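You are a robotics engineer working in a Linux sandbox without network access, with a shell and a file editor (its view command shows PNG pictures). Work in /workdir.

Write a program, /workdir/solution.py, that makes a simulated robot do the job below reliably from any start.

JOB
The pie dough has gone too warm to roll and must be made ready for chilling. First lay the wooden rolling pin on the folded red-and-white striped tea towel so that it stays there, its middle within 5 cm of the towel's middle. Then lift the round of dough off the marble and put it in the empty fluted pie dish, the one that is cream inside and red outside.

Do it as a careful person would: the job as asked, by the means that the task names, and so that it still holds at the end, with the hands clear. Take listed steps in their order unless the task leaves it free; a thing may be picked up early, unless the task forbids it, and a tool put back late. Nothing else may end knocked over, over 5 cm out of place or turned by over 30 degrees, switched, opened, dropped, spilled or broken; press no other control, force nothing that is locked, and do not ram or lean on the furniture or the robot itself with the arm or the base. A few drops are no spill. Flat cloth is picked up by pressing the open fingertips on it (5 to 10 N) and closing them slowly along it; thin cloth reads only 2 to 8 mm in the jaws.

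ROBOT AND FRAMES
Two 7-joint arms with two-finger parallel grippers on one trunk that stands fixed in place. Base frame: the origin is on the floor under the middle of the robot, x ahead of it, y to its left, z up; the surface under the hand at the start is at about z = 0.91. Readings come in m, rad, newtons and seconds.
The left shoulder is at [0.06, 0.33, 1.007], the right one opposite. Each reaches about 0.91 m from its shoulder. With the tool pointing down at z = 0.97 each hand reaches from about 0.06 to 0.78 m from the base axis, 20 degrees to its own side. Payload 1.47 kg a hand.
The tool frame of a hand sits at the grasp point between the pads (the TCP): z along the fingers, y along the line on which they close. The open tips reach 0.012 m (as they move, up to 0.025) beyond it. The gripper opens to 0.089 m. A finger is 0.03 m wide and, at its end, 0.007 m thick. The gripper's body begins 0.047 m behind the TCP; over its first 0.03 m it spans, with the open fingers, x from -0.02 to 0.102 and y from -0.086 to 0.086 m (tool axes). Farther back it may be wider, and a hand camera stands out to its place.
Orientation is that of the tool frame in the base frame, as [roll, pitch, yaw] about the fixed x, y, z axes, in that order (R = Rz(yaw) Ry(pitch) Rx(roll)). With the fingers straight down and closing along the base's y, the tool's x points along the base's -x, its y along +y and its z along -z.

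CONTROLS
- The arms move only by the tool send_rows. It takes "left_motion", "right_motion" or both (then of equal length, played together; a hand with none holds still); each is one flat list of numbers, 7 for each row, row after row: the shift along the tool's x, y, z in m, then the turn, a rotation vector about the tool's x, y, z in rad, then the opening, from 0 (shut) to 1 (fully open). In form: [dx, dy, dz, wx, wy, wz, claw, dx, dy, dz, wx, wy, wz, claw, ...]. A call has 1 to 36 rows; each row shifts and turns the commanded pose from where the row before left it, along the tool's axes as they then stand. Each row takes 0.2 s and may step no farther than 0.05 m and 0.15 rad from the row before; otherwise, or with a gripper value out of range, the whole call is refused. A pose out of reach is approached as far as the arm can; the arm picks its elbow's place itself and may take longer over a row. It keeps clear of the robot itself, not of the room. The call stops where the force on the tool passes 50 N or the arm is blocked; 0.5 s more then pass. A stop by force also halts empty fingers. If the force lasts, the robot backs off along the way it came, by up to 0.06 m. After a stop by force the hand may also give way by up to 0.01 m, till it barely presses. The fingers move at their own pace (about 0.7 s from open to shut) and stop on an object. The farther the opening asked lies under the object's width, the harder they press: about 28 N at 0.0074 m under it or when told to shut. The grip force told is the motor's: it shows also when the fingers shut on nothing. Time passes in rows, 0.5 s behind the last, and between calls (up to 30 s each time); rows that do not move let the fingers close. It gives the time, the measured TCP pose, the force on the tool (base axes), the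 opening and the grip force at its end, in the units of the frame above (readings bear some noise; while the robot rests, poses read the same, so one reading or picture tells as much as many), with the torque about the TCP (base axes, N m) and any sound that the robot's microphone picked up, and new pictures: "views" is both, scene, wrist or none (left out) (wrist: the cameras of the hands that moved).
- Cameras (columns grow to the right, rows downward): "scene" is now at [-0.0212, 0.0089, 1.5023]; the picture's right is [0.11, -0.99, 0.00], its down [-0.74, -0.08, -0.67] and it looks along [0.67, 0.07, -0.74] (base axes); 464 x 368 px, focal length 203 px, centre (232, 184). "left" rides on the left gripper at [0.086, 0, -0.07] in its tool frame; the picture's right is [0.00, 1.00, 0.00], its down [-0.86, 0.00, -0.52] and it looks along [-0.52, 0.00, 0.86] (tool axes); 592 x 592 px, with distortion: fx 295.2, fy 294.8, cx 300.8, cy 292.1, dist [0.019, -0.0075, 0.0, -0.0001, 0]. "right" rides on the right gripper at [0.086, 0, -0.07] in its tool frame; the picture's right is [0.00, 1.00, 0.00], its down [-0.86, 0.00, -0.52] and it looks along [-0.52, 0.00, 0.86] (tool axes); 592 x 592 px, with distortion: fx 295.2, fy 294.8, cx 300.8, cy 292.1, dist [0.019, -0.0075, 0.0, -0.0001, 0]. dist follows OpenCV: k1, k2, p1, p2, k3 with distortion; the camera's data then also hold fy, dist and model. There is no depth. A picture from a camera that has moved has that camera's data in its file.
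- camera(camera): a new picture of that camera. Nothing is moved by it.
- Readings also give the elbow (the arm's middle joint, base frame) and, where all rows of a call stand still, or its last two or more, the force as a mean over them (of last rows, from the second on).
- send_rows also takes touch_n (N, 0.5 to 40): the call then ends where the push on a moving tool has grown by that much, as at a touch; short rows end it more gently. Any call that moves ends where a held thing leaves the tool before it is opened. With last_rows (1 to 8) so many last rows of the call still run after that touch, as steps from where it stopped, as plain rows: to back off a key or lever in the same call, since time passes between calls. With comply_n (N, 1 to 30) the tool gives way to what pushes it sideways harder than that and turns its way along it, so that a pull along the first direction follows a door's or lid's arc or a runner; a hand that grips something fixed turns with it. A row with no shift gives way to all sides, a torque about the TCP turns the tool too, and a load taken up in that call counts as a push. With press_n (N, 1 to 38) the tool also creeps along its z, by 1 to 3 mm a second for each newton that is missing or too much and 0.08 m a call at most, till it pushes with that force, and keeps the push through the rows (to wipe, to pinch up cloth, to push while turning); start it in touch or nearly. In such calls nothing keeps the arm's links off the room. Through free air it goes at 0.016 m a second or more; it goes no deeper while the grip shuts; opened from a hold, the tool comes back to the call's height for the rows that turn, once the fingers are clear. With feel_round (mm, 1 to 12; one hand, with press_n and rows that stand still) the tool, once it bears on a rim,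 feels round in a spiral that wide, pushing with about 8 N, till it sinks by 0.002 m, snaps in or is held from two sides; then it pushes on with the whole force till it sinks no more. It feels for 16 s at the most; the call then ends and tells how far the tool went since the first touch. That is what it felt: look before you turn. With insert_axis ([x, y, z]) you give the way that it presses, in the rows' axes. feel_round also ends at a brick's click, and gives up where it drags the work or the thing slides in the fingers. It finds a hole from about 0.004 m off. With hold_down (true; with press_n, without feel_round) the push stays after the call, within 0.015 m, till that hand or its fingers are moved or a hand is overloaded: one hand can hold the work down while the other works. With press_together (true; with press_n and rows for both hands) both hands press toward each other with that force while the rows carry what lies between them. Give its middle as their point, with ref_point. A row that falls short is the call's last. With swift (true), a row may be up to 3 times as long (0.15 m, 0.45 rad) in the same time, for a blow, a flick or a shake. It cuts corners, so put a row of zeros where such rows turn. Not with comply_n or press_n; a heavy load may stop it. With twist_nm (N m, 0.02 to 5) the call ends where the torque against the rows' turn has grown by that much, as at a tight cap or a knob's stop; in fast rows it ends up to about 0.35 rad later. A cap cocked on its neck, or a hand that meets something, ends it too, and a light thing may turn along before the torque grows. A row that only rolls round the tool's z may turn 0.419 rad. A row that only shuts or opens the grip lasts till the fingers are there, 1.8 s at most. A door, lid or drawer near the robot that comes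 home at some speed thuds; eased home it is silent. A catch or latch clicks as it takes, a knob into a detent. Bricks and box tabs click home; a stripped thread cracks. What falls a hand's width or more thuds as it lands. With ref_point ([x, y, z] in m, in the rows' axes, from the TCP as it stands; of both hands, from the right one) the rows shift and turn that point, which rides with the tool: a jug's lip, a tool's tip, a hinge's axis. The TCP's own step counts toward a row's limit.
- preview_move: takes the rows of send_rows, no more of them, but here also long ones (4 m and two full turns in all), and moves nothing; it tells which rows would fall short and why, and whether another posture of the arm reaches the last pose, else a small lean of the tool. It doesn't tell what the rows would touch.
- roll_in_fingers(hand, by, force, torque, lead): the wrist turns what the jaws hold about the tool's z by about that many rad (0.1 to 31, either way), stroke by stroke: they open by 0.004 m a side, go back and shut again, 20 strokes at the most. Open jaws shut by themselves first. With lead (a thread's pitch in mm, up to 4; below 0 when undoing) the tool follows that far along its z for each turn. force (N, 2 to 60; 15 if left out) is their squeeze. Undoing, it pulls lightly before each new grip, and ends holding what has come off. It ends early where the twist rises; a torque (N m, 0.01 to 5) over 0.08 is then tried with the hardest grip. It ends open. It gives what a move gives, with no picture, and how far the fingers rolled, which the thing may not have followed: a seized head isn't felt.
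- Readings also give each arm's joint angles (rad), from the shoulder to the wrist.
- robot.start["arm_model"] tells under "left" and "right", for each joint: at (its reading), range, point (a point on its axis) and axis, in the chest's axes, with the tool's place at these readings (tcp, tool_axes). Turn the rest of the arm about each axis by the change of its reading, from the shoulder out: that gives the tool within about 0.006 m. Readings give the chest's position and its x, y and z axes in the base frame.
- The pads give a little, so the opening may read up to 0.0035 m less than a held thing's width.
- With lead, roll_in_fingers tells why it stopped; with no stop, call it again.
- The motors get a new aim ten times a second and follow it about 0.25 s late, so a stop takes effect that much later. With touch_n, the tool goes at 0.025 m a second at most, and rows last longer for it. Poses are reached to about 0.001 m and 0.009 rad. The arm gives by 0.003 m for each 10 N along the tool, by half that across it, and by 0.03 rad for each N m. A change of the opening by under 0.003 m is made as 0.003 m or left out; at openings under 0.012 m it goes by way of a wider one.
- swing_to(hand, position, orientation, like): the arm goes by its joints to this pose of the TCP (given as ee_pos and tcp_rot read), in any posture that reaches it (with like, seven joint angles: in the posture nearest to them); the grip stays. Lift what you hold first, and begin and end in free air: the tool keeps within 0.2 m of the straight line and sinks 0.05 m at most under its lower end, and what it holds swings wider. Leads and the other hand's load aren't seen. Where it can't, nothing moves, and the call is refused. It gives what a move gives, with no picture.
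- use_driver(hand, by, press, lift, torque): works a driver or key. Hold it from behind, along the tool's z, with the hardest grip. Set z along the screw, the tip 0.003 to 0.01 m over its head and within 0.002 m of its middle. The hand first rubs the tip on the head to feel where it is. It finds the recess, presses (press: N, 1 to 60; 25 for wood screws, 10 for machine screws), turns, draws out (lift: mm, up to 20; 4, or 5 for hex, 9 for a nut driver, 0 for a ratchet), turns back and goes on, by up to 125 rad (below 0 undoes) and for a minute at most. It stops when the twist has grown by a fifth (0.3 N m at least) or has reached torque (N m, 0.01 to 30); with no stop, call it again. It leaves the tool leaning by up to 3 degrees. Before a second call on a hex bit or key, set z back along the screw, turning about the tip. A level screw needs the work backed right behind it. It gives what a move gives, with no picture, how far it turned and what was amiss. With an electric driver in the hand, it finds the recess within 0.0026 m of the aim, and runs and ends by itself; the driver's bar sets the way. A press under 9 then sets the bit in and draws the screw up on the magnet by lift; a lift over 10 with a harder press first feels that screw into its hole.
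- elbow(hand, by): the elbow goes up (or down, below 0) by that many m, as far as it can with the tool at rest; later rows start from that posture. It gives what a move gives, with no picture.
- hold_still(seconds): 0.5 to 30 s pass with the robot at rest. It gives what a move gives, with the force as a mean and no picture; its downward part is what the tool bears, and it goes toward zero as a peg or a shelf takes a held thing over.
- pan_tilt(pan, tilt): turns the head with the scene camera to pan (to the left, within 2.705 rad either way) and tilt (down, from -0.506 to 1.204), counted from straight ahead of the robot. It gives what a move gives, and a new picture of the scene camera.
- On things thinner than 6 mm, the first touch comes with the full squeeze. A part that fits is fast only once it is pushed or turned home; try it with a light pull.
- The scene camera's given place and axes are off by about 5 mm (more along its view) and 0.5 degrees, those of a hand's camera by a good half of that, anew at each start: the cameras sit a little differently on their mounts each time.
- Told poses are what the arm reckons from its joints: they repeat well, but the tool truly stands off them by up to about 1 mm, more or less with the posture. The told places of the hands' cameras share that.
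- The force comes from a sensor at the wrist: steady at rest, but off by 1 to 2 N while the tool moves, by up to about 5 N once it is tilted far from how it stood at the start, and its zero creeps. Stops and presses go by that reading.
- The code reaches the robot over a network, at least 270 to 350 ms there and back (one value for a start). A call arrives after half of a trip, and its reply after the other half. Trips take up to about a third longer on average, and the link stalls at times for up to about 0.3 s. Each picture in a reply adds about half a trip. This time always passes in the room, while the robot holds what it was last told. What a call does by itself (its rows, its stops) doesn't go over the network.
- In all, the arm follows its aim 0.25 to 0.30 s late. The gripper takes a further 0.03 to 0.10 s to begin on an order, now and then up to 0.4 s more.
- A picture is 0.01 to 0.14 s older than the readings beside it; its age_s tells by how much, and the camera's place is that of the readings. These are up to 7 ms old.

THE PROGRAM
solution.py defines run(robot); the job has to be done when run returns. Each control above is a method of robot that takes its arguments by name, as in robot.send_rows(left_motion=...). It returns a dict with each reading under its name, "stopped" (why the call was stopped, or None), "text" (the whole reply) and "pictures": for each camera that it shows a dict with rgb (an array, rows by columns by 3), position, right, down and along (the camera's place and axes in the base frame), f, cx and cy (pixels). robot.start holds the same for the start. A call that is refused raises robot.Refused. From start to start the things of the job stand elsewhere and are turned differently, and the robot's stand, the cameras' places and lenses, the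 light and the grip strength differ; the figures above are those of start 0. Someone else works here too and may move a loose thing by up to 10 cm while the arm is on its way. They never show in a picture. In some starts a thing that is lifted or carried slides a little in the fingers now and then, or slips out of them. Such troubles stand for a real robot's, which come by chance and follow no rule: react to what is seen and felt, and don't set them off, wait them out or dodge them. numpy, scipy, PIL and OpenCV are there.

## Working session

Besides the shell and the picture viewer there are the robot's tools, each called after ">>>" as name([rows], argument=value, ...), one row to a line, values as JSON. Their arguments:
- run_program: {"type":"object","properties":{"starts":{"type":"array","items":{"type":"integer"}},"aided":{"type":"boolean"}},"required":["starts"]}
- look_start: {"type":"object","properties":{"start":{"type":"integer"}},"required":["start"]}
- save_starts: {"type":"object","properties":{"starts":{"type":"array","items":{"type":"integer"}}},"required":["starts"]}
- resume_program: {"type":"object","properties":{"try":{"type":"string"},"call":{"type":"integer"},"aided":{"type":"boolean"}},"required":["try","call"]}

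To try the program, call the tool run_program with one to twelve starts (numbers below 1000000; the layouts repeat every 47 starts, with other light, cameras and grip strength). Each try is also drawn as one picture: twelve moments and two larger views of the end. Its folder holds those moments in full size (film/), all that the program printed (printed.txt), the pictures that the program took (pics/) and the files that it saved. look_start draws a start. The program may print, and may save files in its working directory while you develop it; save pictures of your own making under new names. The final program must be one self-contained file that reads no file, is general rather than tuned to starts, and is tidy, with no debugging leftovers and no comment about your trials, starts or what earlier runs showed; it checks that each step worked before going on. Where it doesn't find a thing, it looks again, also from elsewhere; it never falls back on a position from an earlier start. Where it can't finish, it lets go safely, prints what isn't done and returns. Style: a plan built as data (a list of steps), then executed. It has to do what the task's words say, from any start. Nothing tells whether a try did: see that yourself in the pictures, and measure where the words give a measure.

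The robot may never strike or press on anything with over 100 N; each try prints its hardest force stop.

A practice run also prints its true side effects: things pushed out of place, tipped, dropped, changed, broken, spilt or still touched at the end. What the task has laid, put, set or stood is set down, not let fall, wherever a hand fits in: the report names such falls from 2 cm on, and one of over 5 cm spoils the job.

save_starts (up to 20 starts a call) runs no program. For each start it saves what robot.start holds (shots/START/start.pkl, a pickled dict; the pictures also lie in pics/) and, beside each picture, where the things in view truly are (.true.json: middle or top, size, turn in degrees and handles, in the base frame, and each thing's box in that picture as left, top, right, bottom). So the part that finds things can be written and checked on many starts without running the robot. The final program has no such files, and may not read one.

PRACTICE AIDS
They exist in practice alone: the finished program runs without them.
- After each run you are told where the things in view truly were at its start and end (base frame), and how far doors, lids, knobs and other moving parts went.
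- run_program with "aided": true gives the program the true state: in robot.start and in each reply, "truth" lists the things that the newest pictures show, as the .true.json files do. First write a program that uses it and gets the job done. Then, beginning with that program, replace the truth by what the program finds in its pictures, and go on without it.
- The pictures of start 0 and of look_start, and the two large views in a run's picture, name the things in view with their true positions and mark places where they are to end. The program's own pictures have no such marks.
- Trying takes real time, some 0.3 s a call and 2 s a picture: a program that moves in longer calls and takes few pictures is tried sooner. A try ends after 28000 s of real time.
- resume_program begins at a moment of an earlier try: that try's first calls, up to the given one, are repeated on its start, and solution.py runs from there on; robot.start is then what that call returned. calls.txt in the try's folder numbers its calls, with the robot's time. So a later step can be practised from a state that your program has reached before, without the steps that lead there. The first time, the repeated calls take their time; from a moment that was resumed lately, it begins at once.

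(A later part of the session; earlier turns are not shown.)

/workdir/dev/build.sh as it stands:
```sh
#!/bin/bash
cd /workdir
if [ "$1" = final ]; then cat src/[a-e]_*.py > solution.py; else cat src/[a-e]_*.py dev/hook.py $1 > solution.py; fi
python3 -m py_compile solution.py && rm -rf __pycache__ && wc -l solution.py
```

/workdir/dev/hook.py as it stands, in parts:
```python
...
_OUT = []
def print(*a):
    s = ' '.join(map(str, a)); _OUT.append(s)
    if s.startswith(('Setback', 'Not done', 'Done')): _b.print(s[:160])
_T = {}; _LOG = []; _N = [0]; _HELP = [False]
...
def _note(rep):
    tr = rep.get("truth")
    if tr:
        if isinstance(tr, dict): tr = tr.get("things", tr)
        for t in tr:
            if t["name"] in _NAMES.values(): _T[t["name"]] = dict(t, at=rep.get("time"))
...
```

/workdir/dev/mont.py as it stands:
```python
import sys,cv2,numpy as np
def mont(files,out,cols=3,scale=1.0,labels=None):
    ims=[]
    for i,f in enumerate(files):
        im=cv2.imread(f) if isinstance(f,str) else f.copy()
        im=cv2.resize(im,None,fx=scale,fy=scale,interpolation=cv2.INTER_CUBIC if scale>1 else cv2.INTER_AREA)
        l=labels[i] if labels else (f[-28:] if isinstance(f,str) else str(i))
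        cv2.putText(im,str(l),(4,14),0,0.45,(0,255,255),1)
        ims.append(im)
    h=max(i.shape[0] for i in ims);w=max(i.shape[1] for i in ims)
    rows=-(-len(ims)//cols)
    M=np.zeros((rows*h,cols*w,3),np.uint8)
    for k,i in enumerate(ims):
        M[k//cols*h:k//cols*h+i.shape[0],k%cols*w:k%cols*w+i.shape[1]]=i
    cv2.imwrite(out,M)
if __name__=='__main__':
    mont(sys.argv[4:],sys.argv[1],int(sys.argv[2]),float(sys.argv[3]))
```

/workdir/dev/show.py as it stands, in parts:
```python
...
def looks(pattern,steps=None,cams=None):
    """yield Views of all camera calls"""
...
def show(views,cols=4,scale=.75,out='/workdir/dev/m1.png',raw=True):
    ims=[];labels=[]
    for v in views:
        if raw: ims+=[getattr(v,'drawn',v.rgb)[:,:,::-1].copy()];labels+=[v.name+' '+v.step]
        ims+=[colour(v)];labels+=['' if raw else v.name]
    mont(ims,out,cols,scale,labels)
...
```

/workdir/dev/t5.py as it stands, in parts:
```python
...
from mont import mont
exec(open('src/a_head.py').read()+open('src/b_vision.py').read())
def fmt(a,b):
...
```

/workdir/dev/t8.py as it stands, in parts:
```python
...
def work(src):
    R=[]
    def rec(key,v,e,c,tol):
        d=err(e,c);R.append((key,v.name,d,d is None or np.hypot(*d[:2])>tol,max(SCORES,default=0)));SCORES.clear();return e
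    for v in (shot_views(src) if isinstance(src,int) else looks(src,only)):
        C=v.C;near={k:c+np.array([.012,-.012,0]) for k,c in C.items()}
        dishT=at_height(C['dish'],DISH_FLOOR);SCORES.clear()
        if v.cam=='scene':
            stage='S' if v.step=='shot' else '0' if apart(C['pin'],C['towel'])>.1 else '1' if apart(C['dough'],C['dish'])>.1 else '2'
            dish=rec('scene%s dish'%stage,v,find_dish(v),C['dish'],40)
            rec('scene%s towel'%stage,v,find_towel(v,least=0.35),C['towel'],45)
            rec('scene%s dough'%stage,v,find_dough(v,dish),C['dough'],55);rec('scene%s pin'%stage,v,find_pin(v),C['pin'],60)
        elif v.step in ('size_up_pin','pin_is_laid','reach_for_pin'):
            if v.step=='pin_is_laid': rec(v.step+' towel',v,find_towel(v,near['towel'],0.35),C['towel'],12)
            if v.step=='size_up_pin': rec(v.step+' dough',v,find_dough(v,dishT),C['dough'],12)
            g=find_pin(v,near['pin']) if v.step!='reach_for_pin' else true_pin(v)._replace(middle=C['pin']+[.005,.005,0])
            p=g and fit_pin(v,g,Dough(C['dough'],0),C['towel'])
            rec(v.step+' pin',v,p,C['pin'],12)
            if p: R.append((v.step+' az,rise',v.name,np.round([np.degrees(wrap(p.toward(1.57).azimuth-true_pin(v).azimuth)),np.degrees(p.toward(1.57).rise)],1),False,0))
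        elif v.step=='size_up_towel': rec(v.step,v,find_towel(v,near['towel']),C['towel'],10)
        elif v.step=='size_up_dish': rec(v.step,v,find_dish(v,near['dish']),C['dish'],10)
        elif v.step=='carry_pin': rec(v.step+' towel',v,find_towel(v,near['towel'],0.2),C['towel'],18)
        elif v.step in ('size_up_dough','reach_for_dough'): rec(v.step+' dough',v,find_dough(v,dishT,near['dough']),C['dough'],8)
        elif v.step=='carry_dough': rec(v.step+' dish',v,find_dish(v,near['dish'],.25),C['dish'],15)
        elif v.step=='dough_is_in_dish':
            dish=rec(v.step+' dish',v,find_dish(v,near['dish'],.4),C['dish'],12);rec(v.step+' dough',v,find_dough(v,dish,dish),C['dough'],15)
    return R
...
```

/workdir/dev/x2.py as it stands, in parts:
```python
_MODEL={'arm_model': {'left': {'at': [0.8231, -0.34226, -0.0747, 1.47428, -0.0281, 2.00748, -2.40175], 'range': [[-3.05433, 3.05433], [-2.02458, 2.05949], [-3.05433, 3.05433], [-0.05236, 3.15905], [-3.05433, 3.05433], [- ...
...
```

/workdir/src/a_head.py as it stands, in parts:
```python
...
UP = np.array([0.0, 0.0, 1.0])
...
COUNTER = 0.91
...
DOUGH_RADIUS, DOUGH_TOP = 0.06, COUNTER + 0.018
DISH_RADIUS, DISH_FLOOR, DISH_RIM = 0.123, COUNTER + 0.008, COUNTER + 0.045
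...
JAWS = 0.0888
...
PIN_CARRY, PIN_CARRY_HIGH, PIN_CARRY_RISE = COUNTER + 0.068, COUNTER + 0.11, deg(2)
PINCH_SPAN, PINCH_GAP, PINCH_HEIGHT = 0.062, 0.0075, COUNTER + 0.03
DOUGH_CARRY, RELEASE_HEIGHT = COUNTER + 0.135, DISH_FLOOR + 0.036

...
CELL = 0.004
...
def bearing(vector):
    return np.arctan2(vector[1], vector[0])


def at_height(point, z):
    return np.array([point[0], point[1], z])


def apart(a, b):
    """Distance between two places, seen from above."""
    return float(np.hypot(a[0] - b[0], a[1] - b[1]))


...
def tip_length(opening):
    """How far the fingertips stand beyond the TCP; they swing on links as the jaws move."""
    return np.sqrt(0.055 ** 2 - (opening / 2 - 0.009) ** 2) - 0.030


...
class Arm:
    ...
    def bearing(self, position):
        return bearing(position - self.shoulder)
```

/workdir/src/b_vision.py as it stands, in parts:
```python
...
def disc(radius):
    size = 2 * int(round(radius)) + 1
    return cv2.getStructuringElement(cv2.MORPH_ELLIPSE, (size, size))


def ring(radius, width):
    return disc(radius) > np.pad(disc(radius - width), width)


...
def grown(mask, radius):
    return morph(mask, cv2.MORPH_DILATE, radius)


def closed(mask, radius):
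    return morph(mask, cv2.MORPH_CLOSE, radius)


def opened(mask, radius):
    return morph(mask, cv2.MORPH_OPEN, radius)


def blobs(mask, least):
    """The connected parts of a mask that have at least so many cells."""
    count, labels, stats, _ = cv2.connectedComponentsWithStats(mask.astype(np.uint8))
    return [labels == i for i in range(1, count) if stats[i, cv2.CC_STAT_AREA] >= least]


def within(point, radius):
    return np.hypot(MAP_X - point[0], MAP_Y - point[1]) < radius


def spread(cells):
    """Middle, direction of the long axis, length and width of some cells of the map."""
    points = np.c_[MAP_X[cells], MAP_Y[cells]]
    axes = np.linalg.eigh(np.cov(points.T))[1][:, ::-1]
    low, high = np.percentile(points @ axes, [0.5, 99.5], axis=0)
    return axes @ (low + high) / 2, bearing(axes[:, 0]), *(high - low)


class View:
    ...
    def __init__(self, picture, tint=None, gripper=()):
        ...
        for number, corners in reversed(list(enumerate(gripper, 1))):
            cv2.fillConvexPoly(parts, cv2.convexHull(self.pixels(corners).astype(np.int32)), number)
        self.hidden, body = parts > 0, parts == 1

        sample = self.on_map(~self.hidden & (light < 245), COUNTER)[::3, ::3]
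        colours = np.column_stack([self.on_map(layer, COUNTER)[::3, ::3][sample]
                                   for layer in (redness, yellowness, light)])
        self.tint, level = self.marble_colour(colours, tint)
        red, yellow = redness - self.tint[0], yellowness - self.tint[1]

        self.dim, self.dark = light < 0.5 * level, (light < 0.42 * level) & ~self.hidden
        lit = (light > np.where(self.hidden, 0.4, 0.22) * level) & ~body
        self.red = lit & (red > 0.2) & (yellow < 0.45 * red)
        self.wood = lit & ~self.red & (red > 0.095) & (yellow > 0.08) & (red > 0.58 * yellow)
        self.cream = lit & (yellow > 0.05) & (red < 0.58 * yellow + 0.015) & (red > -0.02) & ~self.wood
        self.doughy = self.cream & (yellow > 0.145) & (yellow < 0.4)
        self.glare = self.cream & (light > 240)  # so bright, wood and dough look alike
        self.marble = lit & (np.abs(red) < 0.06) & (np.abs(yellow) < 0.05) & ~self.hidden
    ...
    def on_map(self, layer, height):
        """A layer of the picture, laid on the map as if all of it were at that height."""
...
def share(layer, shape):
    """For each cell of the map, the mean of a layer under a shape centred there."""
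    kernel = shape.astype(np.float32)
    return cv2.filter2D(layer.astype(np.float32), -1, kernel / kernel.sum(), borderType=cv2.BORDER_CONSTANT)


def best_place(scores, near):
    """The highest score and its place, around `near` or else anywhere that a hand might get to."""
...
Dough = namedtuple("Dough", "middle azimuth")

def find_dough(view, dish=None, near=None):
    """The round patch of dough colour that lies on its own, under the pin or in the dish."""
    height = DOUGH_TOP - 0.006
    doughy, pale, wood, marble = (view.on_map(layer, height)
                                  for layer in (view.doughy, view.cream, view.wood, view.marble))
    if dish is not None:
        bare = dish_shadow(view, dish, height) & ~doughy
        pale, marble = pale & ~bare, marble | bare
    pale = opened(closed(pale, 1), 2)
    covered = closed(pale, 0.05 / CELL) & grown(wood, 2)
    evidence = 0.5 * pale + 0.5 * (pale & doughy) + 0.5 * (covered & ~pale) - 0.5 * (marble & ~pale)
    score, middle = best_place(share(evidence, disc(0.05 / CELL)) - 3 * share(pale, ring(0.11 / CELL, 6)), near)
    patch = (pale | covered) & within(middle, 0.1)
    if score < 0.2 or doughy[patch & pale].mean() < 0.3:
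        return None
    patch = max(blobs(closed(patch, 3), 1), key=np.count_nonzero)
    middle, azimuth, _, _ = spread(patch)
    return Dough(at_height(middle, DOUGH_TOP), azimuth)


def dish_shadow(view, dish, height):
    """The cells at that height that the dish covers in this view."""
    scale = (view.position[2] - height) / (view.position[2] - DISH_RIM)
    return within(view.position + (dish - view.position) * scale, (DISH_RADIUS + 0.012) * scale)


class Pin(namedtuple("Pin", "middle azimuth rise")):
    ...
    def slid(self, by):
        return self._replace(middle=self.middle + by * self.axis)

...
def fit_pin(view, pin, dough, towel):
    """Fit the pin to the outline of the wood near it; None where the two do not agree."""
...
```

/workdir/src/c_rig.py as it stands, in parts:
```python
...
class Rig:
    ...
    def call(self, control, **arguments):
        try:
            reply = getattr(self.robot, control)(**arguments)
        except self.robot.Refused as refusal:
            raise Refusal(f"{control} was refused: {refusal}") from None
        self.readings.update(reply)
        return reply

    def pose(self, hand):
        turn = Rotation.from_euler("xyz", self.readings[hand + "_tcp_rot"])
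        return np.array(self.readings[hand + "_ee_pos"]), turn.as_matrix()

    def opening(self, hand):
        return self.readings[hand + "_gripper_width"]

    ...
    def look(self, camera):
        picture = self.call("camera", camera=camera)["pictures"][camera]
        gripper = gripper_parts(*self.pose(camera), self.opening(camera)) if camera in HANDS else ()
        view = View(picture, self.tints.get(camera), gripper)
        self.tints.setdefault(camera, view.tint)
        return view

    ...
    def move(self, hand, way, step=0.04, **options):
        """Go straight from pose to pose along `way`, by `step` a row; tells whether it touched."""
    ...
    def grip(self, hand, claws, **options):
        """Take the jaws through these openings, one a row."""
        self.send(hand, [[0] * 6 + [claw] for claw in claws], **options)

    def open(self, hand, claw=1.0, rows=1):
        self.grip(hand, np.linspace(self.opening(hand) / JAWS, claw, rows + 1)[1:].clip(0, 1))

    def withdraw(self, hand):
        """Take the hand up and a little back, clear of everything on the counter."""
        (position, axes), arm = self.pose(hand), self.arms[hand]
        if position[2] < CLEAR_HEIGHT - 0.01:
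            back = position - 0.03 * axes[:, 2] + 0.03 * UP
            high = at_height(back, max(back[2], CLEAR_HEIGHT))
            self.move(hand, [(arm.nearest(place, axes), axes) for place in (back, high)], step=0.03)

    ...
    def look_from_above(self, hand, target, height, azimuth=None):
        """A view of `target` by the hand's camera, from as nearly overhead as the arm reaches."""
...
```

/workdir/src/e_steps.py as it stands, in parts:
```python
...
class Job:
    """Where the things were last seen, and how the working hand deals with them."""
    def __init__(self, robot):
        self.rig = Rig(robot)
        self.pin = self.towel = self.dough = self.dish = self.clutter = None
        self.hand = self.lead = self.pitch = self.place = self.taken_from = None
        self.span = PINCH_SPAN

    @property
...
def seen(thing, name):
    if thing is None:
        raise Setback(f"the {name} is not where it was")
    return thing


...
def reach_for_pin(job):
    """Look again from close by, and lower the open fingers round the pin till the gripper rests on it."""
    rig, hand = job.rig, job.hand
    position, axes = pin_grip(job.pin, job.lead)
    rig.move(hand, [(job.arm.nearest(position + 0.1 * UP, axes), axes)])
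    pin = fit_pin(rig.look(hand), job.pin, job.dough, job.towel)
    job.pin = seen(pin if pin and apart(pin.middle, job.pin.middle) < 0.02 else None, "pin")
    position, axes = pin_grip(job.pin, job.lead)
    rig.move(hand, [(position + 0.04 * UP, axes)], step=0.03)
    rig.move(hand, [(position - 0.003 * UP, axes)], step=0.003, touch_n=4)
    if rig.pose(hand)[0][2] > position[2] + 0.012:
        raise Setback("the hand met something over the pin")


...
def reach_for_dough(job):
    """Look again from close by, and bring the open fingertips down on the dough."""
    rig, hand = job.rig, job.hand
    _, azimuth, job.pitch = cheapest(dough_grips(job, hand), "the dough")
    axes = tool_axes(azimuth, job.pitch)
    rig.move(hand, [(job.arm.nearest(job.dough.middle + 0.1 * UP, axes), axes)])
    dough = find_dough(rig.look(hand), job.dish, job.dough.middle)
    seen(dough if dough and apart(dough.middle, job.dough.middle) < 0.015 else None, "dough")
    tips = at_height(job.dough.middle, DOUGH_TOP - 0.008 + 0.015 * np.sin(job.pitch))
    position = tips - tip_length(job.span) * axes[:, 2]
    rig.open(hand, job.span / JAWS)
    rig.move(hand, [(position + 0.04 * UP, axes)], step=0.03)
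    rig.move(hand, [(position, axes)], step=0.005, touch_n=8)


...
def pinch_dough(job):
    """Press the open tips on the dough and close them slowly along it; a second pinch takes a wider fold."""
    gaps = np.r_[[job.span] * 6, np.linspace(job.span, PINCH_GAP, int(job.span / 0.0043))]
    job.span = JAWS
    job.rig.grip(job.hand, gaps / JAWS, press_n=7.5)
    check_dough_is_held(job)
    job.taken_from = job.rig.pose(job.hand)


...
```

```bash
cd /workdir && cat dev/model.py > dev/x2.py; cat >> dev/x2.py <<'EOF'
def _d(tag):
    t=_T['pie dough'];_OUT[-1]=_OUT[-1][:75]+' %s %s %s'%(t['centre'],t['top_z'],np.array(t['corners'])[:,2].min())
def run(robot):
    for k,v in _MODEL.items(): robot.start.setdefault(k,v)
    _note(robot.start);job=Job(robot);rig=job.rig;h='left';W=0.062
    try:
        rig.grip(h,np.r_[[W]*6,np.linspace(W,0.014,12),0.007,0.0]/JAWS,press_n=7.5);_d(0)
        p,ax=rig.pose(h);D=np.array([0.519,0.34,0])
        rig.move(h,[(p+.015*UP,ax),(p+.045*UP,ax)]);_d(0)
        for k in range(1,4):
            rig.move(h,[(at_height(p+k/3*(D-p),1.045),ax)]);_d(0)
        for k in range(3):
            rig.call('hold_still',seconds=3);rig.move(h,[(at_height(D,1.045),ax)]);_d(0)
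        rig.look(h)
        rig.move(h,[(at_height(D,0.98),ax),(at_height(D,0.954),ax)],step=0.015);_d('low')
        rig.open(h,0.5,rows=3);_d(0);rig.withdraw(h);rig.open(h);rig.look_from_above(h,at_height(D,0.92),0.3);_d('end')
    except Setback as e: print(e)
    _b.print('\n'.join(x[:120] for x in _OUT))
EOF
dev/build.sh dev/x2.py
```

```text
1088 solution.py
```

>>> resume_program(try="017_start7", call=35, aided=true)

```text
start 7: the program ran to its end; ended at 112 s after 18 calls; force stops 0; side effects: none; picture: runs/022_start7/film.png
truly, at the start (base frame, m): rolling pin middle [0.664, -0.131, 0.942], turned -92.0 degrees; folded tea towel middle [0.867, -0.08, 0.918], turned 36.0 degrees; pie dough middle [0.662, -0.079, 0.918]; pie dish middle [0.519, 0.34, 0.932], turned 105.0 degrees; front left hob knob middle [0.538, -0.628, 0.924], turned to 0.0 degrees (shut 0.0, open 180.0); back left hob knob middle [0.538, -0.718, 0.924], turned to 0.0 degrees (shut 0.0, open 180.0); oven mode dial middle [0.374, -0.562, 0.817], turned to 0.0 degrees (shut 0.0, open 270.0); back right hob knob middle [0.538, -0.808, 0.924], turned to 0.0 degrees (shut 0.0, open 180.0); front right hob knob middle [0.538, -0.898, 0.924], turned to 0.0 degrees (shut 0.0, open 180.0)
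truly, at the end (base frame, m): rolling pin middle [0.861, -0.082, 0.947], turned -122.0 degrees; folded tea towel middle [0.867, -0.08, 0.918], turned 36.0 degrees; pie dough middle [0.518, 0.338, 0.93]; pie dish middle [0.519, 0.34, 0.932], turned 105.0 degrees; egg wash ramekin middle [0.79, 0.475, 0.933], turned -90.0 degrees; flour bowl middle [0.83, 0.33, 0.944], turned -90.0 degrees; pastry strip middle [0.486, 0.696, 0.916]; front left hob knob middle [0.538, -0.628, 0.924], turned to 0.0 degrees (shut 0.0, open 180.0); pastry strip middle [0.533, 0.696, 0.916]; pastry strip middle [0.577, 0.699, 0.916]; pastry strip middle [0.626, 0.696, 0.916]; back left hob knob middle [0.538, -0.718, 0.924], turned to 0.0 degrees (shut 0.0, open 180.0); oven mode dial middle [0.374, -0.562, 0.817], turned to 0.0 degrees (shut 0.0, open 270.0); baking sheet middle [0.65, 0.698, 0.919], turned 0.0 degrees
truly, parts that move: front left hob knob turns from 0 (shut) to 180 (open) degrees: 0 at the start, 0 to 0 on the way, 0 at the end; back left hob knob turns from 0 (shut) to 180 (open) degrees: 0 at the start, 0 to 0 on the way, 0 at the end; oven mode dial turns from 0 (shut) to 270 (open) degrees: 0 at the start, 0 to 0 on the way, 0 at the end; back right hob knob turns from 0 (shut) to 180 (open) degrees: 0 at the start, 0 to 0 on the way, 0 at the end; front right hob knob turns from 0 (shut) to 180 (open) degrees: 0 at the start, 0 to 0 on the way, 0 at the end; baking unit top drawer slides from 0 (shut) to 420 (open) mm: 0 at the start, 0 to 0 on the way, 0 at the end
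    1 t 75.6 send_ l p[ 0.657 -0.079  0.944] F[0.  1.  7.5] w0.0068 g15.6 e [0.663, -0.08, 0.919] 0.944 0.915
    2 t 77.1 send_ l p[ 0.656 -0.078  0.981] F[ 0.1  0.6 -2.5] w0.0053 g13. [0.659, -0.08, 0.942] 0.988 0.925
    3 t 79.6 send_ l p[0.612 0.06  1.045] F[ 0.   0.1 -2.1] w0.0044 g13.1 e [0.613, 0.057, 0.996] 1.061 0.968
    4 t 81.5 send_ l p[0.565 0.201 1.045] F[ 0.1  0.6 -1.9] w0.0044 g12.5 e [0.566, 0.198, 0.991] 1.066 0.958
    5 t 83.4 send_ l p[0.52  0.339 1.045] F[ 0.2  0.3 -2.3] w0.0041 g12.2 e [0.52, 0.336, 0.987] 1.069 0.95
    7 t 89.2 send_ l p[0.519 0.34  1.045] F[ 0.2  0.2 -2.3] w0.0036 g12.2 e [0.517, 0.337, 0.975] 1.082 0.945
    9 t 94.2 send_ l p[0.519 0.34  1.046] F[ 0.   0.4 -1.7] w0.0032 g12.1 e [0.517, 0.338, 0.967] 1.094 0.929
   11 t 99.2 send_ l p[0.519 0.34  1.045] F[ 0.1  0.4 -1.9] w0.0032 g12.1 e [0.517, 0.338, 0.965] 1.095 0.925
   13 t102.1 send_ l p[0.52 0.34 0.96] F[-1.2  0.   8.6] w0.0036 g12.2 e1.3 [0.518, 0.338, 0.929] 0.98 0.921
   14 t105.5 send_ l p[0.519 0.34  0.961] F[ 0.1  0.3 -0.4] w0.0449 g0.0 e1 [0.518, 0.338, 0.93] 0.986 0.923
   15 t107.2 send_ l p[0.515 0.345 1.072] F[ 0.   0.1 -0.5] w0.0449 g0.1 e1.30 q[ 0.  -0.2 -0.1  1.9  0.2  1.3 -1.2] 
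   16 t108.7 send_ l p[0.515 0.345 1.072] F[0.  0.1 0. ] w0.0887 g0.0 e1.30 q[ 0.  -0.2 -0.1  1.9  0.2  1.3 -1.2] 
   17 t111.1 swing l p[0.485 0.339 1.115] F[ 0.   0.4 -0.3] w0.0887 g0.1 e1 [0.518, 0.338, 0.93] 0.986 0.923
```

```bash
cd /workdir && python3 - <<'EOF'
p='src/a_head.py';s=open(p).read()
s=s.replace("""PINCH_SPAN, PINCH_GAP, PINCH_HEIGHT = 0.062, 0.0075, COUNTER + 0.03
DOUGH_CARRY, RELEASE_HEIGHT = COUNTER + 0.135, DISH_FLOOR + 0.036""","""PINCH_HEIGHT, PINCH_GAP = COUNTER + 0.022, 0.0075
DOUGH_CARRY, RELEASE_HEIGHT = COUNTER + 0.135, DISH_FLOOR + 0.041""")
open(p,'w').write(s)
p='src/e_steps.py';s=open(p).read()
s=s.replace("""        self.span = PINCH_SPAN
""","")
s=s.replace("""    position = tips - tip_length(job.span) * axes[:, 2]
    rig.open(hand, job.span / JAWS)
""","""    position = tips - tip_length(JAWS) * axes[:, 2]
""")
s=s.replace('''    """Press the open tips on the dough and close them slowly along it; a second pinch takes a wider fold."""
    gaps = np.r_[[job.span] * 6, np.linspace(job.span, PINCH_GAP, int(job.span / 0.0043))]
    job.span = JAWS
''','''    """Press the open tips on the dough and close them slowly along it.

    The last bit is one long step, since the jaws make a short one by way of a wider opening.
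    """
    gaps = np.r_[[JAWS] * 6, np.linspace(JAWS, 0.017, 18), 0.017, PINCH_GAP]
''')
open(p,'w').write(s)
EOF
dev/build.sh; cd dev; python3 t8.py '017*' | cut -c1-300
```

```text
1068 solution.py
carry_dough dish       n  6 mean [-0.  2.] max [4. 5.] score 0.54..0.62 
carry_pin towel        n  6 mean [-6. -5.] max [11. 12.] score 0.30..0.39 
dough_is_in_dish dish  n  6 mean [-2.  0.] max [5. 4.] score 0.70..0.74 
dough_is_in_dish dough n  6 mean [-2.  2.] max [4. 5.] score 0.20..0.66 017_6@60[ -4 -21](0.23) 017_7@60[ 15 -54](0.23)
pin_is_laid az,rise    n 12 mean [0. 0.] max [0.8 0. ] score 0.00..0.00 
pin_is_laid pin        n 12 mean [2. 4.] max [7. 9.] score 0.80..0.83 
pin_is_laid towel      n 12 mean [-1.  2.] max [5. 4.] score 0.78..0.82 
reach_for_dough dough  n 10 mean [-1.  1.] max [5. 6.] score 0.89..0.92 
reach_for_pin az,rise  n  6 mean [0. 4.] max [0.8 4. ] score 0.00..0.00 
reach_for_pin pin      n  6 mean [-1.  8.] max [ 3. 11.] score 0.00..0.00 017_2@12[-1 17](0.00)
scene0 dish            n 12 mean [1. 1.] max [ 9. 14.] score 0.88..0.96 
scene0 dough           n 12 mean [-37.   3.] max [42. 13.] score 0.37..0.50 
scene0 pin             n 12 mean [2. 5.] max [15. 12.] score 0.88..0.92 
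scene0 towel           n 12 mean [-17.   3.] max [31. 12.] score 0.70..0.79 
scene1 dish            n 10 mean [1. 2.] max [ 9. 14.] score 0.89..0.96 
scene1 dough           n 10 mean [-3. -1.] max [ 8. 12.] score 0.88..0.92 
scene1 pin             n 10 mean [14. -1.] max [28.  8.] score 0.89..0.91 
scene1 towel           n 10 mean [-15.   2.] max [25. 11.] score 0.35..0.40 017_5@43-(0.34) 017_7@26-(0.34)
scene2 dish            n  6 mean [2. 2.] max [10. 13.] score 0.56..0.63 
scene2 dough           n  6 mean [7. 1.] max [15.  9.] score 0.44..0.87 017_3@63-(0.29)
scene2 pin             n  6 mean [14. -2.] max [24.  7.] score 0.89..0.91 
scene2 towel           n  6 mean [-12.   3.] max [22. 11.] score 0.39..0.44 017_2@49-(0.35) 017_5@66-(0.35)
size_up_dish           n 10 mean [-2.  0.] max [5. 5.] score 0.98..0.99 
size_up_dough dough    n 10 mean [-0.  1.] max [5. 4.] score 0.91..0.93 
size_up_pin az,rise    n  6 mean [0. 4.] max [0.7 3.8] score 0.00..0.00 
size_up_pin dough      n  6 mean [ 2. -0.] max [5. 5.] score 0.60..0.61 
size_up_pin pin        n  6 mean [2. 0.] max [5. 3.] score 0.95..0.96 
size_up_towel          n  6 mean [-0.  2.] max [3. 3.] score 0.86..0.87 
```

>>> run_program(starts=[10,11,12,13,14,17], aided=true)

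```text
start 10: the program ran to its end; ended at 113 s after 51 calls; force stops 0; side effects: none; picture: runs/023_start10/film.png
truly, at the start (base frame, m): rolling pin middle [0.564, -0.281, 0.942], turned -92.0 degrees; folded tea towel middle [0.858, -0.232, 0.918], turned -6.0 degrees; pie dough middle [0.562, -0.229, 0.918]; pie dish middle [0.473, 0.209, 0.932], turned -11.0 degrees
truly, at the end (base frame, m): rolling pin middle [0.858, -0.226, 0.947], turned -121.0 degrees; folded tea towel middle [0.858, -0.232, 0.918], turned -6.0 degrees; pie dough middle [0.464, 0.196, 0.929]; pie dish middle [0.473, 0.209, 0.932], turned -11.0 degrees; pastry strip middle [0.386, 0.546, 0.916]; pastry strip middle [0.433, 0.546, 0.916]; pastry strip middle [0.477, 0.549, 0.916]; pastry strip middle [0.526, 0.546, 0.916]; baking sheet middle [0.55, 0.548, 0.919], turned 0.0 degrees; front left hob knob middle [0.438, -0.778, 0.924], turned to 0.0 degrees (shut 0.0, open 180.0); pastry strip middle [0.574, 0.543, 0.916]
truly, parts that move: front left hob knob turns from 0 (shut) to 180 (open) degrees: 0 at the start, 0 to 0 on the way, 0 at the end; baking unit top drawer slides from 0 (shut) to 420 (open) mm: 0 at the start, 0 to 0 on the way, 0 at the end
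Done.

start 11: the program ran to its end; ended at 100 s after 49 calls; force stops 0; side effects: none; picture: runs/023_start11/film.png
truly, at the start (base frame, m): rolling pin middle [0.664, -0.081, 0.942], turned -91.0 degrees; folded tea towel middle [0.889, 0.128, 0.918], turned 66.0 degrees; pie dough middle [0.662, -0.029, 0.918]; pie dish middle [0.54, 0.375, 0.932], turned 64.0 degrees; front left hob knob middle [0.538, -0.578, 0.924], turned to 0.0 degrees (shut 0.0, open 180.0); back left hob knob middle [0.538, -0.668, 0.924], turned to 0.0 degrees (shut 0.0, open 180.0); back right hob knob middle [0.538, -0.758, 0.924], turned to 0.0 degrees (shut 0.0, open 180.0); oven mode dial middle [0.374, -0.512, 0.817], turned to 0.0 degrees (shut 0.0, open 270.0); front right hob knob middle [0.538, -0.848, 0.924], turned to 0.0 degrees (shut 0.0, open 180.0); hob grate middle [0.774, -0.534, 0.931], turned -90.0 degrees
truly, at the end (base frame, m): rolling pin middle [0.879, 0.141, 0.947], turned -51.0 degrees; folded tea towel middle [0.889, 0.128, 0.918], turned 66.0 degrees; pie dough middle [0.541, 0.375, 0.929]; pie dish middle [0.54, 0.375, 0.932], turned 64.0 degrees; front left hob knob middle [0.538, -0.578, 0.924], turned to 0.0 degrees (shut 0.0, open 180.0); back left hob knob middle [0.538, -0.668, 0.924], turned to 0.0 degrees (shut 0.0, open 180.0); pastry strip middle [0.486, 0.746, 0.916]; oven mode dial middle [0.374, -0.512, 0.817], turned to 0.0 degrees (shut 0.0, open 270.0)
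truly, parts that move: front left hob knob turns from 0 (shut) to 180 (open) degrees: 0 at the start, 0 to 0 on the way, 0 at the end; back left hob knob turns from 0 (shut) to 180 (open) degrees: 0 at the start, 0 to 0 on the way, 0 at the end; back right hob knob turns from 0 (shut) to 180 (open) degrees: 0 at the start, 0 to 0 on the way, 0 at the end; oven mode dial turns from 0 (shut) to 270 (open) degrees: 0 at the start, 0 to 0 on the way, 0 at the end; front right hob knob turns from 0 (shut) to 180 (open) degrees: 0 at the start, 0 to 0 on the way, 0 at the end; baking unit top drawer slides from 0 (shut) to 420 (open) mm: 0 at the start, 0 to 0 on the way, 0 at the end
Done.

start 12: the program ran to its end; ended at 101 s after 49 calls; force stops 0; side effects: none; picture: runs/023_start12/film.png
truly, at the start (base frame, m): rolling pin middle [0.614, -0.181, 0.942], turned -92.0 degrees; folded tea towel middle [0.848, -0.321, 0.918], turned -18.0 degrees; pie dough middle [0.612, -0.129, 0.918]; pie dish middle [0.471, 0.336, 0.932], turned 90.0 degrees
truly, at the end (base frame, m): rolling pin middle [0.844, -0.321, 0.947], turned -167.0 degrees; folded tea towel middle [0.848, -0.321, 0.918], turned -18.0 degrees; pie dough middle [0.471, 0.34, 0.929]; pie dish middle [0.471, 0.336, 0.932], turned 90.0 degrees; pastry strip middle [0.436, 0.646, 0.916]; pastry strip middle [0.483, 0.646, 0.916]; front left hob knob middle [0.488, -0.678, 0.924], turned to 0.0 degrees (shut 0.0, open 180.0); pastry strip middle [0.527, 0.649, 0.916]; back left hob knob middle [0.488, -0.768, 0.924], turned to 0.0 degrees (shut 0.0, open 180.0); oven mode dial middle [0.324, -0.612, 0.817], turned to 0.0 degrees (shut 0.0, open 270.0); pastry strip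 middle [0.576, 0.646, 0.916]
truly, parts that move: front left hob knob turns from 0 (shut) to 180 (open) degrees: 0 at the start, 0 to 0 on the way, 0 at the end; oven mode dial turns from 0 (shut) to 270 (open) degrees: 0 at the start, 0 to 0 on the way, 0 at the end; back left hob knob turns from 0 (shut) to 180 (open) degrees: 0 at the start, 0 to 0 on the way, 0 at the end; baking unit top drawer slides from 0 (shut) to 420 (open) mm: 0 at the start, 0 to 0 on the way, 0 at the end
Done.

start 13: the program ran to its end; ended at 107 s after 49 calls; force stops 0; side effects: none; picture: runs/023_start13/film.png
truly, at the start (base frame, m): rolling pin middle [0.614, -0.131, 0.942], turned -92.0 degrees; folded tea towel middle [0.832, -0.025, 0.918], turned -27.0 degrees; pie dough middle [0.612, -0.079, 0.918]; pie dish middle [0.497, 0.328, 0.932], turned 171.0 degrees
truly, at the end (base frame, m): rolling pin middle [0.827, -0.026, 0.947], turned -116.0 degrees; folded tea towel middle [0.832, -0.025, 0.918], turned -27.0 degrees; pie dough middle [0.501, 0.33, 0.929]; pie dish middle [0.497, 0.328, 0.932], turned 171.0 degrees; front left hob knob middle [0.488, -0.628, 0.924], turned to 0.0 degrees (shut 0.0, open 180.0); pastry strip middle [0.436, 0.696, 0.916]; pastry strip middle [0.483, 0.696, 0.916]; back left hob knob middle [0.488, -0.718, 0.924], turned to 0.0 degrees (shut 0.0, open 180.0); pastry strip middle [0.527, 0.699, 0.916]; oven mode dial middle [0.324, -0.562, 0.817], turned to 0.0 degrees (shut 0.0, open 270.0)
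truly, parts that move: front left hob knob turns from 0 (shut) to 180 (open) degrees: 0 at the start, 0 to 0 on the way, 0 at the end; back left hob knob turns from 0 (shut) to 180 (open) degrees: 0 at the start, 0 to 0 on the way, 0 at the end; oven mode dial turns from 0 (shut) to 270 (open) degrees: 0 at the start, 0 to 0 on the way, 0 at the end; baking unit top drawer slides from 0 (shut) to 420 (open) mm: 0 at the start, 0 to 0 on the way, 0 at the end
Done.

start 14: the program ran to its end; ended at 106 s after 49 calls; force stops 0; side effects: none; picture: runs/023_start14/film.png
truly, at the start (base frame, m): rolling pin middle [0.614, -0.131, 0.942], turned -92.0 degrees; folded tea towel middle [0.885, 0.063, 0.918], turned 15.0 degrees; pie dough middle [0.612, -0.079, 0.918]; pie dish middle [0.53, 0.27, 0.932], turned -90.0 degrees
truly, at the end (base frame, m): rolling pin middle [0.875, 0.077, 0.947], turned -51.0 degrees; folded tea towel middle [0.885, 0.063, 0.918], turned 15.0 degrees; pie dough middle [0.527, 0.27, 0.929]; pie dish middle [0.53, 0.27, 0.932], turned -90.0 degrees; front left hob knob middle [0.488, -0.628, 0.924], turned to 0.0 degrees (shut 0.0, open 180.0); pastry strip middle [0.436, 0.696, 0.916]; pastry strip middle [0.483, 0.696, 0.916]; back left hob knob middle [0.488, -0.718, 0.924], turned to 0.0 degrees (shut 0.0, open 180.0); pastry strip middle [0.527, 0.699, 0.916]; oven mode dial middle [0.324, -0.562, 0.817], turned to 0.0 degrees (shut 0.0, open 270.0)
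truly, parts that move: front left hob knob turns from 0 (shut) to 180 (open) degrees: 0 at the start, 0 to 0 on the way, 0 at the end; back left hob knob turns from 0 (shut) to 180 (open) degrees: 0 at the start, 0 to 0 on the way, 0 at the end; oven mode dial turns from 0 (shut) to 270 (open) degrees: 0 at the start, 0 to 0 on the way, 0 at the end; baking unit top drawer slides from 0 (shut) to 420 (open) mm: 0 at the start, 0 to 0 on the way, 0 at the end; baking unit middle drawer slides from 0 (shut) to 420 (open) mm: 0 at the start, 0 to 0 on the way, 0 at the end
Done.

start 17: the program ran to its end; ended at 111 s after 53 calls; force stops 0; side effects: none; picture: runs/023_start17/film.png
truly, at the start (base frame, m): rolling pin middle [0.614, -0.181, 0.942], turned -92.0 degrees; folded tea towel middle [0.867, -0.025, 0.918], turned 122.0 degrees; pie dough middle [0.612, -0.129, 0.918]; pie dish middle [0.493, 0.282, 0.932], turned -78.0 degrees
truly, at the end (base frame, m): rolling pin middle [0.866, -0.028, 0.947], turned -51.0 degrees; folded tea towel middle [0.868, -0.025, 0.918], turned 122.0 degrees; pie dough middle [0.491, 0.283, 0.93]; pie dish middle [0.493, 0.282, 0.932], turned -78.0 degrees; pastry strip middle [0.436, 0.646, 0.916]; pastry strip middle [0.483, 0.646, 0.916]; front left hob knob middle [0.488, -0.678, 0.924], turned to 0.0 degrees (shut 0.0, open 180.0); pastry strip middle [0.527, 0.649, 0.916]; back left hob knob middle [0.488, -0.768, 0.924], turned to 0.0 degrees (shut 0.0, open 180.0); oven mode dial middle [0.324, -0.612, 0.817], turned to 0.0 degrees (shut 0.0, open 270.0); pastry strip middle [0.576, 0.646, 0.916]
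truly, parts that move: front left hob knob turns from 0 (shut) to 180 (open) degrees: 0 at the start, 0 to 0 on the way, 0 at the end; back left hob knob turns from 0 (shut) to 180 (open) degrees: 0 at the start, 0 to 0 on the way, 0 at the end; oven mode dial turns from 0 (shut) to 270 (open) degrees: 0 at the start, 0 to 0 on the way, 0 at the end; baking unit top drawer slides from 0 (shut) to 420 (open) mm: 0 at the start, 0 to 0 on the way, 0 at the end
Done.
```

```bash
cd /workdir && python3 dev/sum.py '023*'; cd dev; python3 t8.py '023*' | cut -c1-250 | grep -E "\(|in_dish|carry"; cat > t9.py <<'EOF'
from show import *
V=list(looks('014*,017*,023*',['dough_is_in_dish']));ims=[];L=[]
for v in V:
    rgb=cv2.GaussianBlur(v.rgb.astype(np.float32),(0,0),.8)+6
    y=np.log(rgb[...,1]/rgb[...,2])-v.tint[1];r=np.log(rgb[...,0]/rgb[...,1])-v.tint[0]
    Y=v.on_map(y,DISH_FLOOR+.005);R=v.on_map(r,DISH_FLOOR+.005);c=v.C['dish'];d=v.C['dough']
    ringm=within(c,.12)&~within(c,.08)&~v.on_map(v.hidden,DISH_FLOOR);core=within(d,.022)
    print(v.name,'dish y',np.percentile(Y[ringm],[10,50,90]).round(3),'r %.3f'%np.median(R[ringm]),'dough y',np.percentile(Y[core],[10,50,90]).round(3),'r %.3f'%np.median(R[core]),'light',np.median(v.on_map(rgb.max(2),.92)[core]).round())
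show([v for v in V if v.name in('017_6@60','017_7@60','017_3@60')],6,.55)
EOF
python3 t9.py
```

```text
023_start10   calls 51 pin  6 dough 16 top 0.972 grip 10.8/15 9.6/8 elbow 1.12
023_start11   calls 49 pin 16 dough  1 top 0.977 grip 11.5/14 9.6/8 elbow 1.15
023_start12   calls 49 pin  4 dough  4 top 0.978 grip 8.6/17 7.2/11 elbow 1.16
023_start13   calls 49 pin  5 dough  4 top 0.969 grip 12.7/14 9.3/7 elbow 1.14
023_start14   calls 49 pin 17 dough  3 top 0.972 grip 11.6/13 9.3/7 elbow 1.12
023_start17   calls 53 pin  4 dough  2 top 0.975 grip 11.2/17 5.9/20 elbow 1.11
carry_dough dish       n  6 mean [-0.  2.] max [5. 9.] score 0.46..0.62 
carry_pin towel        n  6 mean [-7.  1.] max [14. 11.] score 0.29..0.42 
dough_is_in_dish dish  n  6 mean [-1.  1.] max [4. 4.] score 0.68..0.70 
dough_is_in_dish dough n  6 mean [-3.  1.] max [6. 5.] score 0.51..0.67 023_13@43[ 10 -13](0.48)
reach_for_pin pin      n  6 mean [-1.  1.] max [3. 6.] score 0.00..0.00 023_11@12[ -2 -14](0.00) 023_14@12[  2 -13](0.00)
scene2 towel           n  6 mean [-6.  4.] max [11. 13.] score 0.44..0.48 023_13@46-(0.34)
014_0@37 dish y [0.085 0.11  0.129] r 0.045 dough y [0.149 0.197 0.273] r 0.087 light 118.0
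014_1@39 dish y [0.081 0.113 0.145] r 0.046 dough y [0.175 0.22  0.267] r 0.107 light 138.0
014_16@40 dish y [0.088 0.106 0.132] r 0.039 dough y [0.175 0.206 0.251] r 0.092 light 150.0
014_18@37 dish y [0.091 0.114 0.128] r 0.046 dough y [0.184 0.214 0.252] r 0.094 light 141.0
014_24@37 dish y [0.084 0.112 0.135] r 0.048 dough y [0.142 0.192 0.262] r 0.080 light 165.0
014_4@37 dish y [0.087 0.107 0.123] r 0.044 dough y [0.181 0.226 0.268] r 0.109 light 109.0
017_2@46 dish y [0.094 0.105 0.117] r 0.041 dough y [0.174 0.217 0.245] r 0.097 light 143.0
017_3@60 dish y [0.091 0.118 0.147] r 0.053 dough y [0.12  0.161 0.223] r 0.076 light 174.0
017_5@63 dish y [0.087 0.118 0.139] r 0.050 dough y [0.123 0.207 0.261] r 0.102 light 111.0
017_6@60 dish y [0.086 0.118 0.141] r 0.049 dough y [0.124 0.168 0.227] r 0.076 light 174.0
017_7@60 dish y [0.091 0.114 0.148] r 0.047 dough y [0.125 0.188 0.232] r 0.080 light 177.0
017_8@44 dish y [0.082 0.11  0.127] r 0.046 dough y [0.183 0.228 0.273] r 0.101 light 149.0
023_10@45 dish y [0.093 0.119 0.141] r 0.047 dough y [0.183 0.21  0.261] r 0.098 light 141.0
023_11@43 dish y [0.091 0.106 0.124] r 0.038 dough y [0.173 0.207 0.259] r 0.090 light 174.0
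023_12@43 dish y [0.084 0.113 0.133] r 0.047 dough y [0.168 0.212 0.253] r 0.100 light 138.0
023_13@43 dish y [0.079 0.116 0.148] r 0.047 dough y [0.147 0.239 0.285] r 0.107 light 111.0
023_14@43 dish y [0.097 0.113 0.127] r 0.044 dough y [0.185 0.213 0.265] r 0.098 light 138.0
023_17@47 dish y [0.084 0.114 0.138] r 0.044 dough y [0.142 0.19  0.253] r 0.080 light 164.0
```

View /workdir/dev/m1.png

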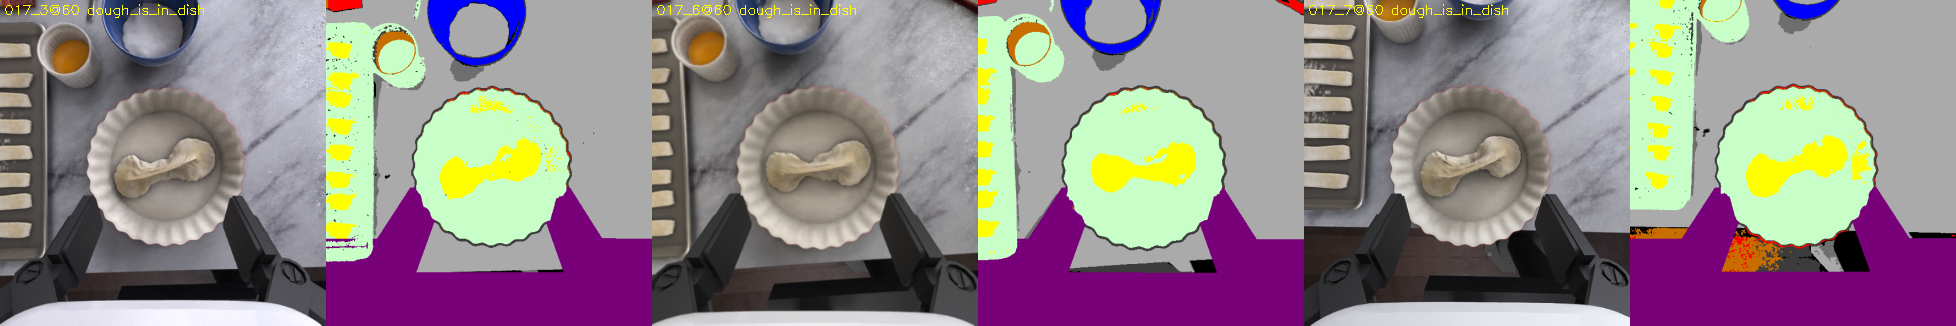

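```bash
cd /workdir && python3 - <<'EOF'
p='src/b_vision.py';s=open(p).read()
a=s.index("def find_dough(");b=s.index("def dish_shadow(")
s=s[:a]+'''def find_dough(view, dish=None, near=None):
    """The patch of dough colour that lies on its own, under the pin or in the dish."""
    height = DOUGH_TOP - 0.006
    doughy, pale, wood, marble = (view.on_map(layer, height)
                                  for layer in (view.doughy, view.cream, view.wood, view.marble))
    in_dish = np.zeros_like(pale) if dish is None else dish_shadow(view, dish, height)
    bare = in_dish & (view.on_map(view.yellow, height) < 0.155)
    pale = opened(closed(pale & ~bare, 1), 2)
    covered = closed(pale, 0.05 / CELL) & grown(wood, 2)
    evidence = np.select([pale & doughy, pale | covered, marble | bare], [1, 0.4, -0.4])
    crowd = share(pale & ~in_dish, ring(0.12 / CELL, 6))
    score, middle = best_place(share(evidence, disc(0.042 / CELL)) - 3 * crowd, near)
    if score < 0.3 or doughy[pale & within(middle, 0.06)].mean() < 0.3:
        return None
    patch = max(blobs(closed((pale | covered) & within(middle, 0.14), 3)), key=lambda part: part[within(middle, 0.05)].sum())
    middle, azimuth = spread(patch)
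    return Dough(at_height(middle, DOUGH_TOP), azimuth)


'''+s[b:]
s=s.replace('''def blobs(mask, least):
    """The connected parts of a mask that have at least so many cells."""
    count, labels, stats, _ = cv2.connectedComponentsWithStats(mask.astype(np.uint8))
    return [labels == i for i in range(1, count) if stats[i, cv2.CC_STAT_AREA] >= least]
''','''def main_part(mask, core):
    """The connected part of a mask that has the most cells in `core`."""
    labels = cv2.connectedComponents(mask.astype(np.uint8))[1]
    return labels == np.argmax(np.bincount(labels[mask & core]))
''')
s=s.replace('''    patch = max(blobs(closed((pale | covered) & within(middle, 0.14), 3)), key=lambda part: part[within(middle, 0.05)].sum())
    middle, azimuth = spread(patch)
''','''    middle, azimuth = spread(main_part(closed(pale | covered, 3) & within(middle, 0.15), core))
''').replace('''    if score < 0.3 or doughy[pale & within(middle, 0.06)].mean() < 0.3:
''','''    core = pale & within(middle, 0.06)
    if score < 0.3 or doughy[core].sum() <= 0.3 * core.sum():
''')
s=s.replace('"""Middle, direction of the long axis, length and width of some cells of the map."""','"""Middle and direction of the long axis of some cells of the map."""').replace("bearing(axes[:, 0]), *(high - low)","bearing(axes[:, 0])")
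s=s.replace("""        red, yellow = redness - self.tint[0], yellowness - self.tint[1]
""","""        red = redness - self.tint[0]
        yellow = self.yellow = yellowness - self.tint[1]
""")
open(p,'w').write(s)
p='src/e_steps.py';s=open(p).read()
s=s.replace('''    pin = fit_pin(rig.look(hand), job.pin, job.dough, job.towel)
    job.pin = seen(pin if pin and apart(pin.middle, job.pin.middle) < 0.02 else None, "pin")
''','''    pin = seen(fit_pin(rig.look(hand), job.pin, job.dough, job.towel), "pin")
    slide = (job.pin.middle - pin.middle) @ pin.axis
    job.pin = pin.slid(np.clip(slide, -0.015, 0.015))  # lengthwise, the look from above was the better one
''')
open(p,'w').write(s)
EOF
sed -i 's/find_towel(v,least=0.35)/find_towel(v)/' dev/t8.py; cd dev; python3 t8.py '014*,017*,023*,shots' | cut -c1-250 | grep -E "dough|\("; sed -n '/^size_up_dough/,/^dough_is/p' ../runs/023_start17/debug.txt | grep -E "^  " | cut -c1-130; grep -E "^(survey|size_up|pin_is)" ../runs/023_start17/debug.txt | cut -c1-40
```

```text
carry_dough dish       n 18 mean [-1.  2.] max [5. 9.] score 0.46..0.60 
dough_is_in_dish dish  n 18 mean [-1.  1.] max [5. 4.] score 0.66..0.72 
dough_is_in_dish dough n 18 mean [-2.  2.] max [5. 6.] score 0.67..0.84 
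reach_for_dough dough  n 22 mean [-1.  1.] max [5. 6.] score 0.92..0.96 
reach_for_pin pin      n 18 mean [-1.  4.] max [ 3. 11.] score 0.00..0.00 017_2@12[-1 17](0.00) 023_11@12[ -2 -14](0.00) 023_14@12[  2 -13](0.00)
scene0 dough           n 30 mean [-32.   4.] max [42. 18.] score 0.44..0.63 
scene1 dough           n 23 mean [ 2. -1.] max [21. 12.] score 0.94..0.98 
scene2 dough           n 13 mean [12.  8.] max [29. 28.] score 0.64..0.96 
sceneS dish            n 29 mean [6. 4.] max [28. 16.] score 0.78..0.94 s11-(0.36)
sceneS dough           n 29 mean [-33.   4.] max [46. 16.] score 0.39..0.63 
sceneS towel           n 29 mean [-12.   3.] max [34. 18.] score 0.28..0.80 s4-(0.08) s28-(0.00)
size_up_dough dough    n 22 mean [-0.  1.] max [5. 4.] score 0.94..0.97 
size_up_pin dough      n 18 mean [ 0. -1.] max [5. 9.] score 0.57..0.61 
   34 t 70.3 send_ r p[ 0.612 -0.131  1.028] F[ 0.1  0.1 -0.1] w0.0887 g0.2 e1.26 q[ 0.3  0.4  0.   1.3 -0.   1.4 -1.3] 
   36 t 72.9 send_ r p[ 0.611 -0.13   0.971] F[-0.2  0.  -0.1] w0.0887 g0.1 e1.26 q[ 0.3  0.4  0.   1.5 -0.   1.2 -1.3] 
   37 t 75.3 send_ r p[ 0.612 -0.131  0.934] F[-0.2  0.4  3.4] w0.0887 g0.5 e1.25 q[ 0.3  0.4  0.   1.6 -0.   1.1 -1.3] 
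   38 t 81.5 send_ r p[ 0.613 -0.131  0.941] F[-0.6  0.2  8.3] w0.0112 g17.0 e1.25 q[ 0.3  0.4  0.   1.6 -0.   1.2 -1.3] 
   39 t 85.5 send_ r p[0.474 0.262 1.037] F[ 0.1  0.5 -1.6] w0.0059 g19.7 e1.18 q[ 0.9  0.8  0.1  0.8 -0.   1.3 -0.2] 
   41 t 87.8 send_ r p[0.487 0.277 0.961] F[0.6 1.4 2.6] w0.0052 g18.3 e1.17 q[ 0.9  0.8  0.1  0.9 -0.1  1.1 -0.2] 
   42 t 90.2 send_ r p[0.487 0.277 0.961] F[0.2 0.6 0.1] w0.0448 g0.0 e1.17 q[ 0.9  0.8  0.1  0.9 -0.1  1.1 -0.2] 
   43 t 92.8 send_ r p[0.467 0.247 1.078] F[0.1 0.7 0.4] w0.0448 g0.0 e1.20 q[ 0.9  0.7  0.1  0.8 -0.   1.4 -0.2] 
   44 t 94.2 send_ r p[0.467 0.247 1.078] F[-0.1  0.5  0.3] w0.0884 g0.0 e1.20 q[ 0.9  0.7  0.1  0.8 -0.   1.4 -0.2] 
   45 t 97.8 swing r p[ 0.301 -0.55   1.25 ] F[0.  0.6 0.1] w0.0884 g0.0 e1.30 q[-0.7 -0.3 -0.   1.5 -0.   1.9 -0.6] 
   46 t100.0 swing l p[0.458 0.289 1.112] F[ 0.1  0.3 -0.3] w0.0887 g0.1 e1.26 q[ 0.1 -0.7  0.   2.5  0.   0.8 -0. ] 
survey@4 [0.7s] pin [12  4 -2] az84.0 r0
pin_is_laid@4 [0.0s] pin [12  4 -2] az84
size_up_towel@8 [0.3s] pin [12  4 -2] az
size_up_pin@11 [0.5s] pin [-1  4  0] az-
pin_is_laid@25 [0.6s] pin [ 2 -2  1] az1
survey@28 [0.7s] pin [ 2 -2  1] az129.2 
size_up_dish@30 [0.1s] pin [ 2 -2  1] az
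size_up_dough@33 [0.1s] pin [ 2 -2  1] a
survey@50 [0.7s] pin [28  2 -7] az128.0 
pin_is_laid@52 [0.7s] pin [ 3 -2  1] az1
```

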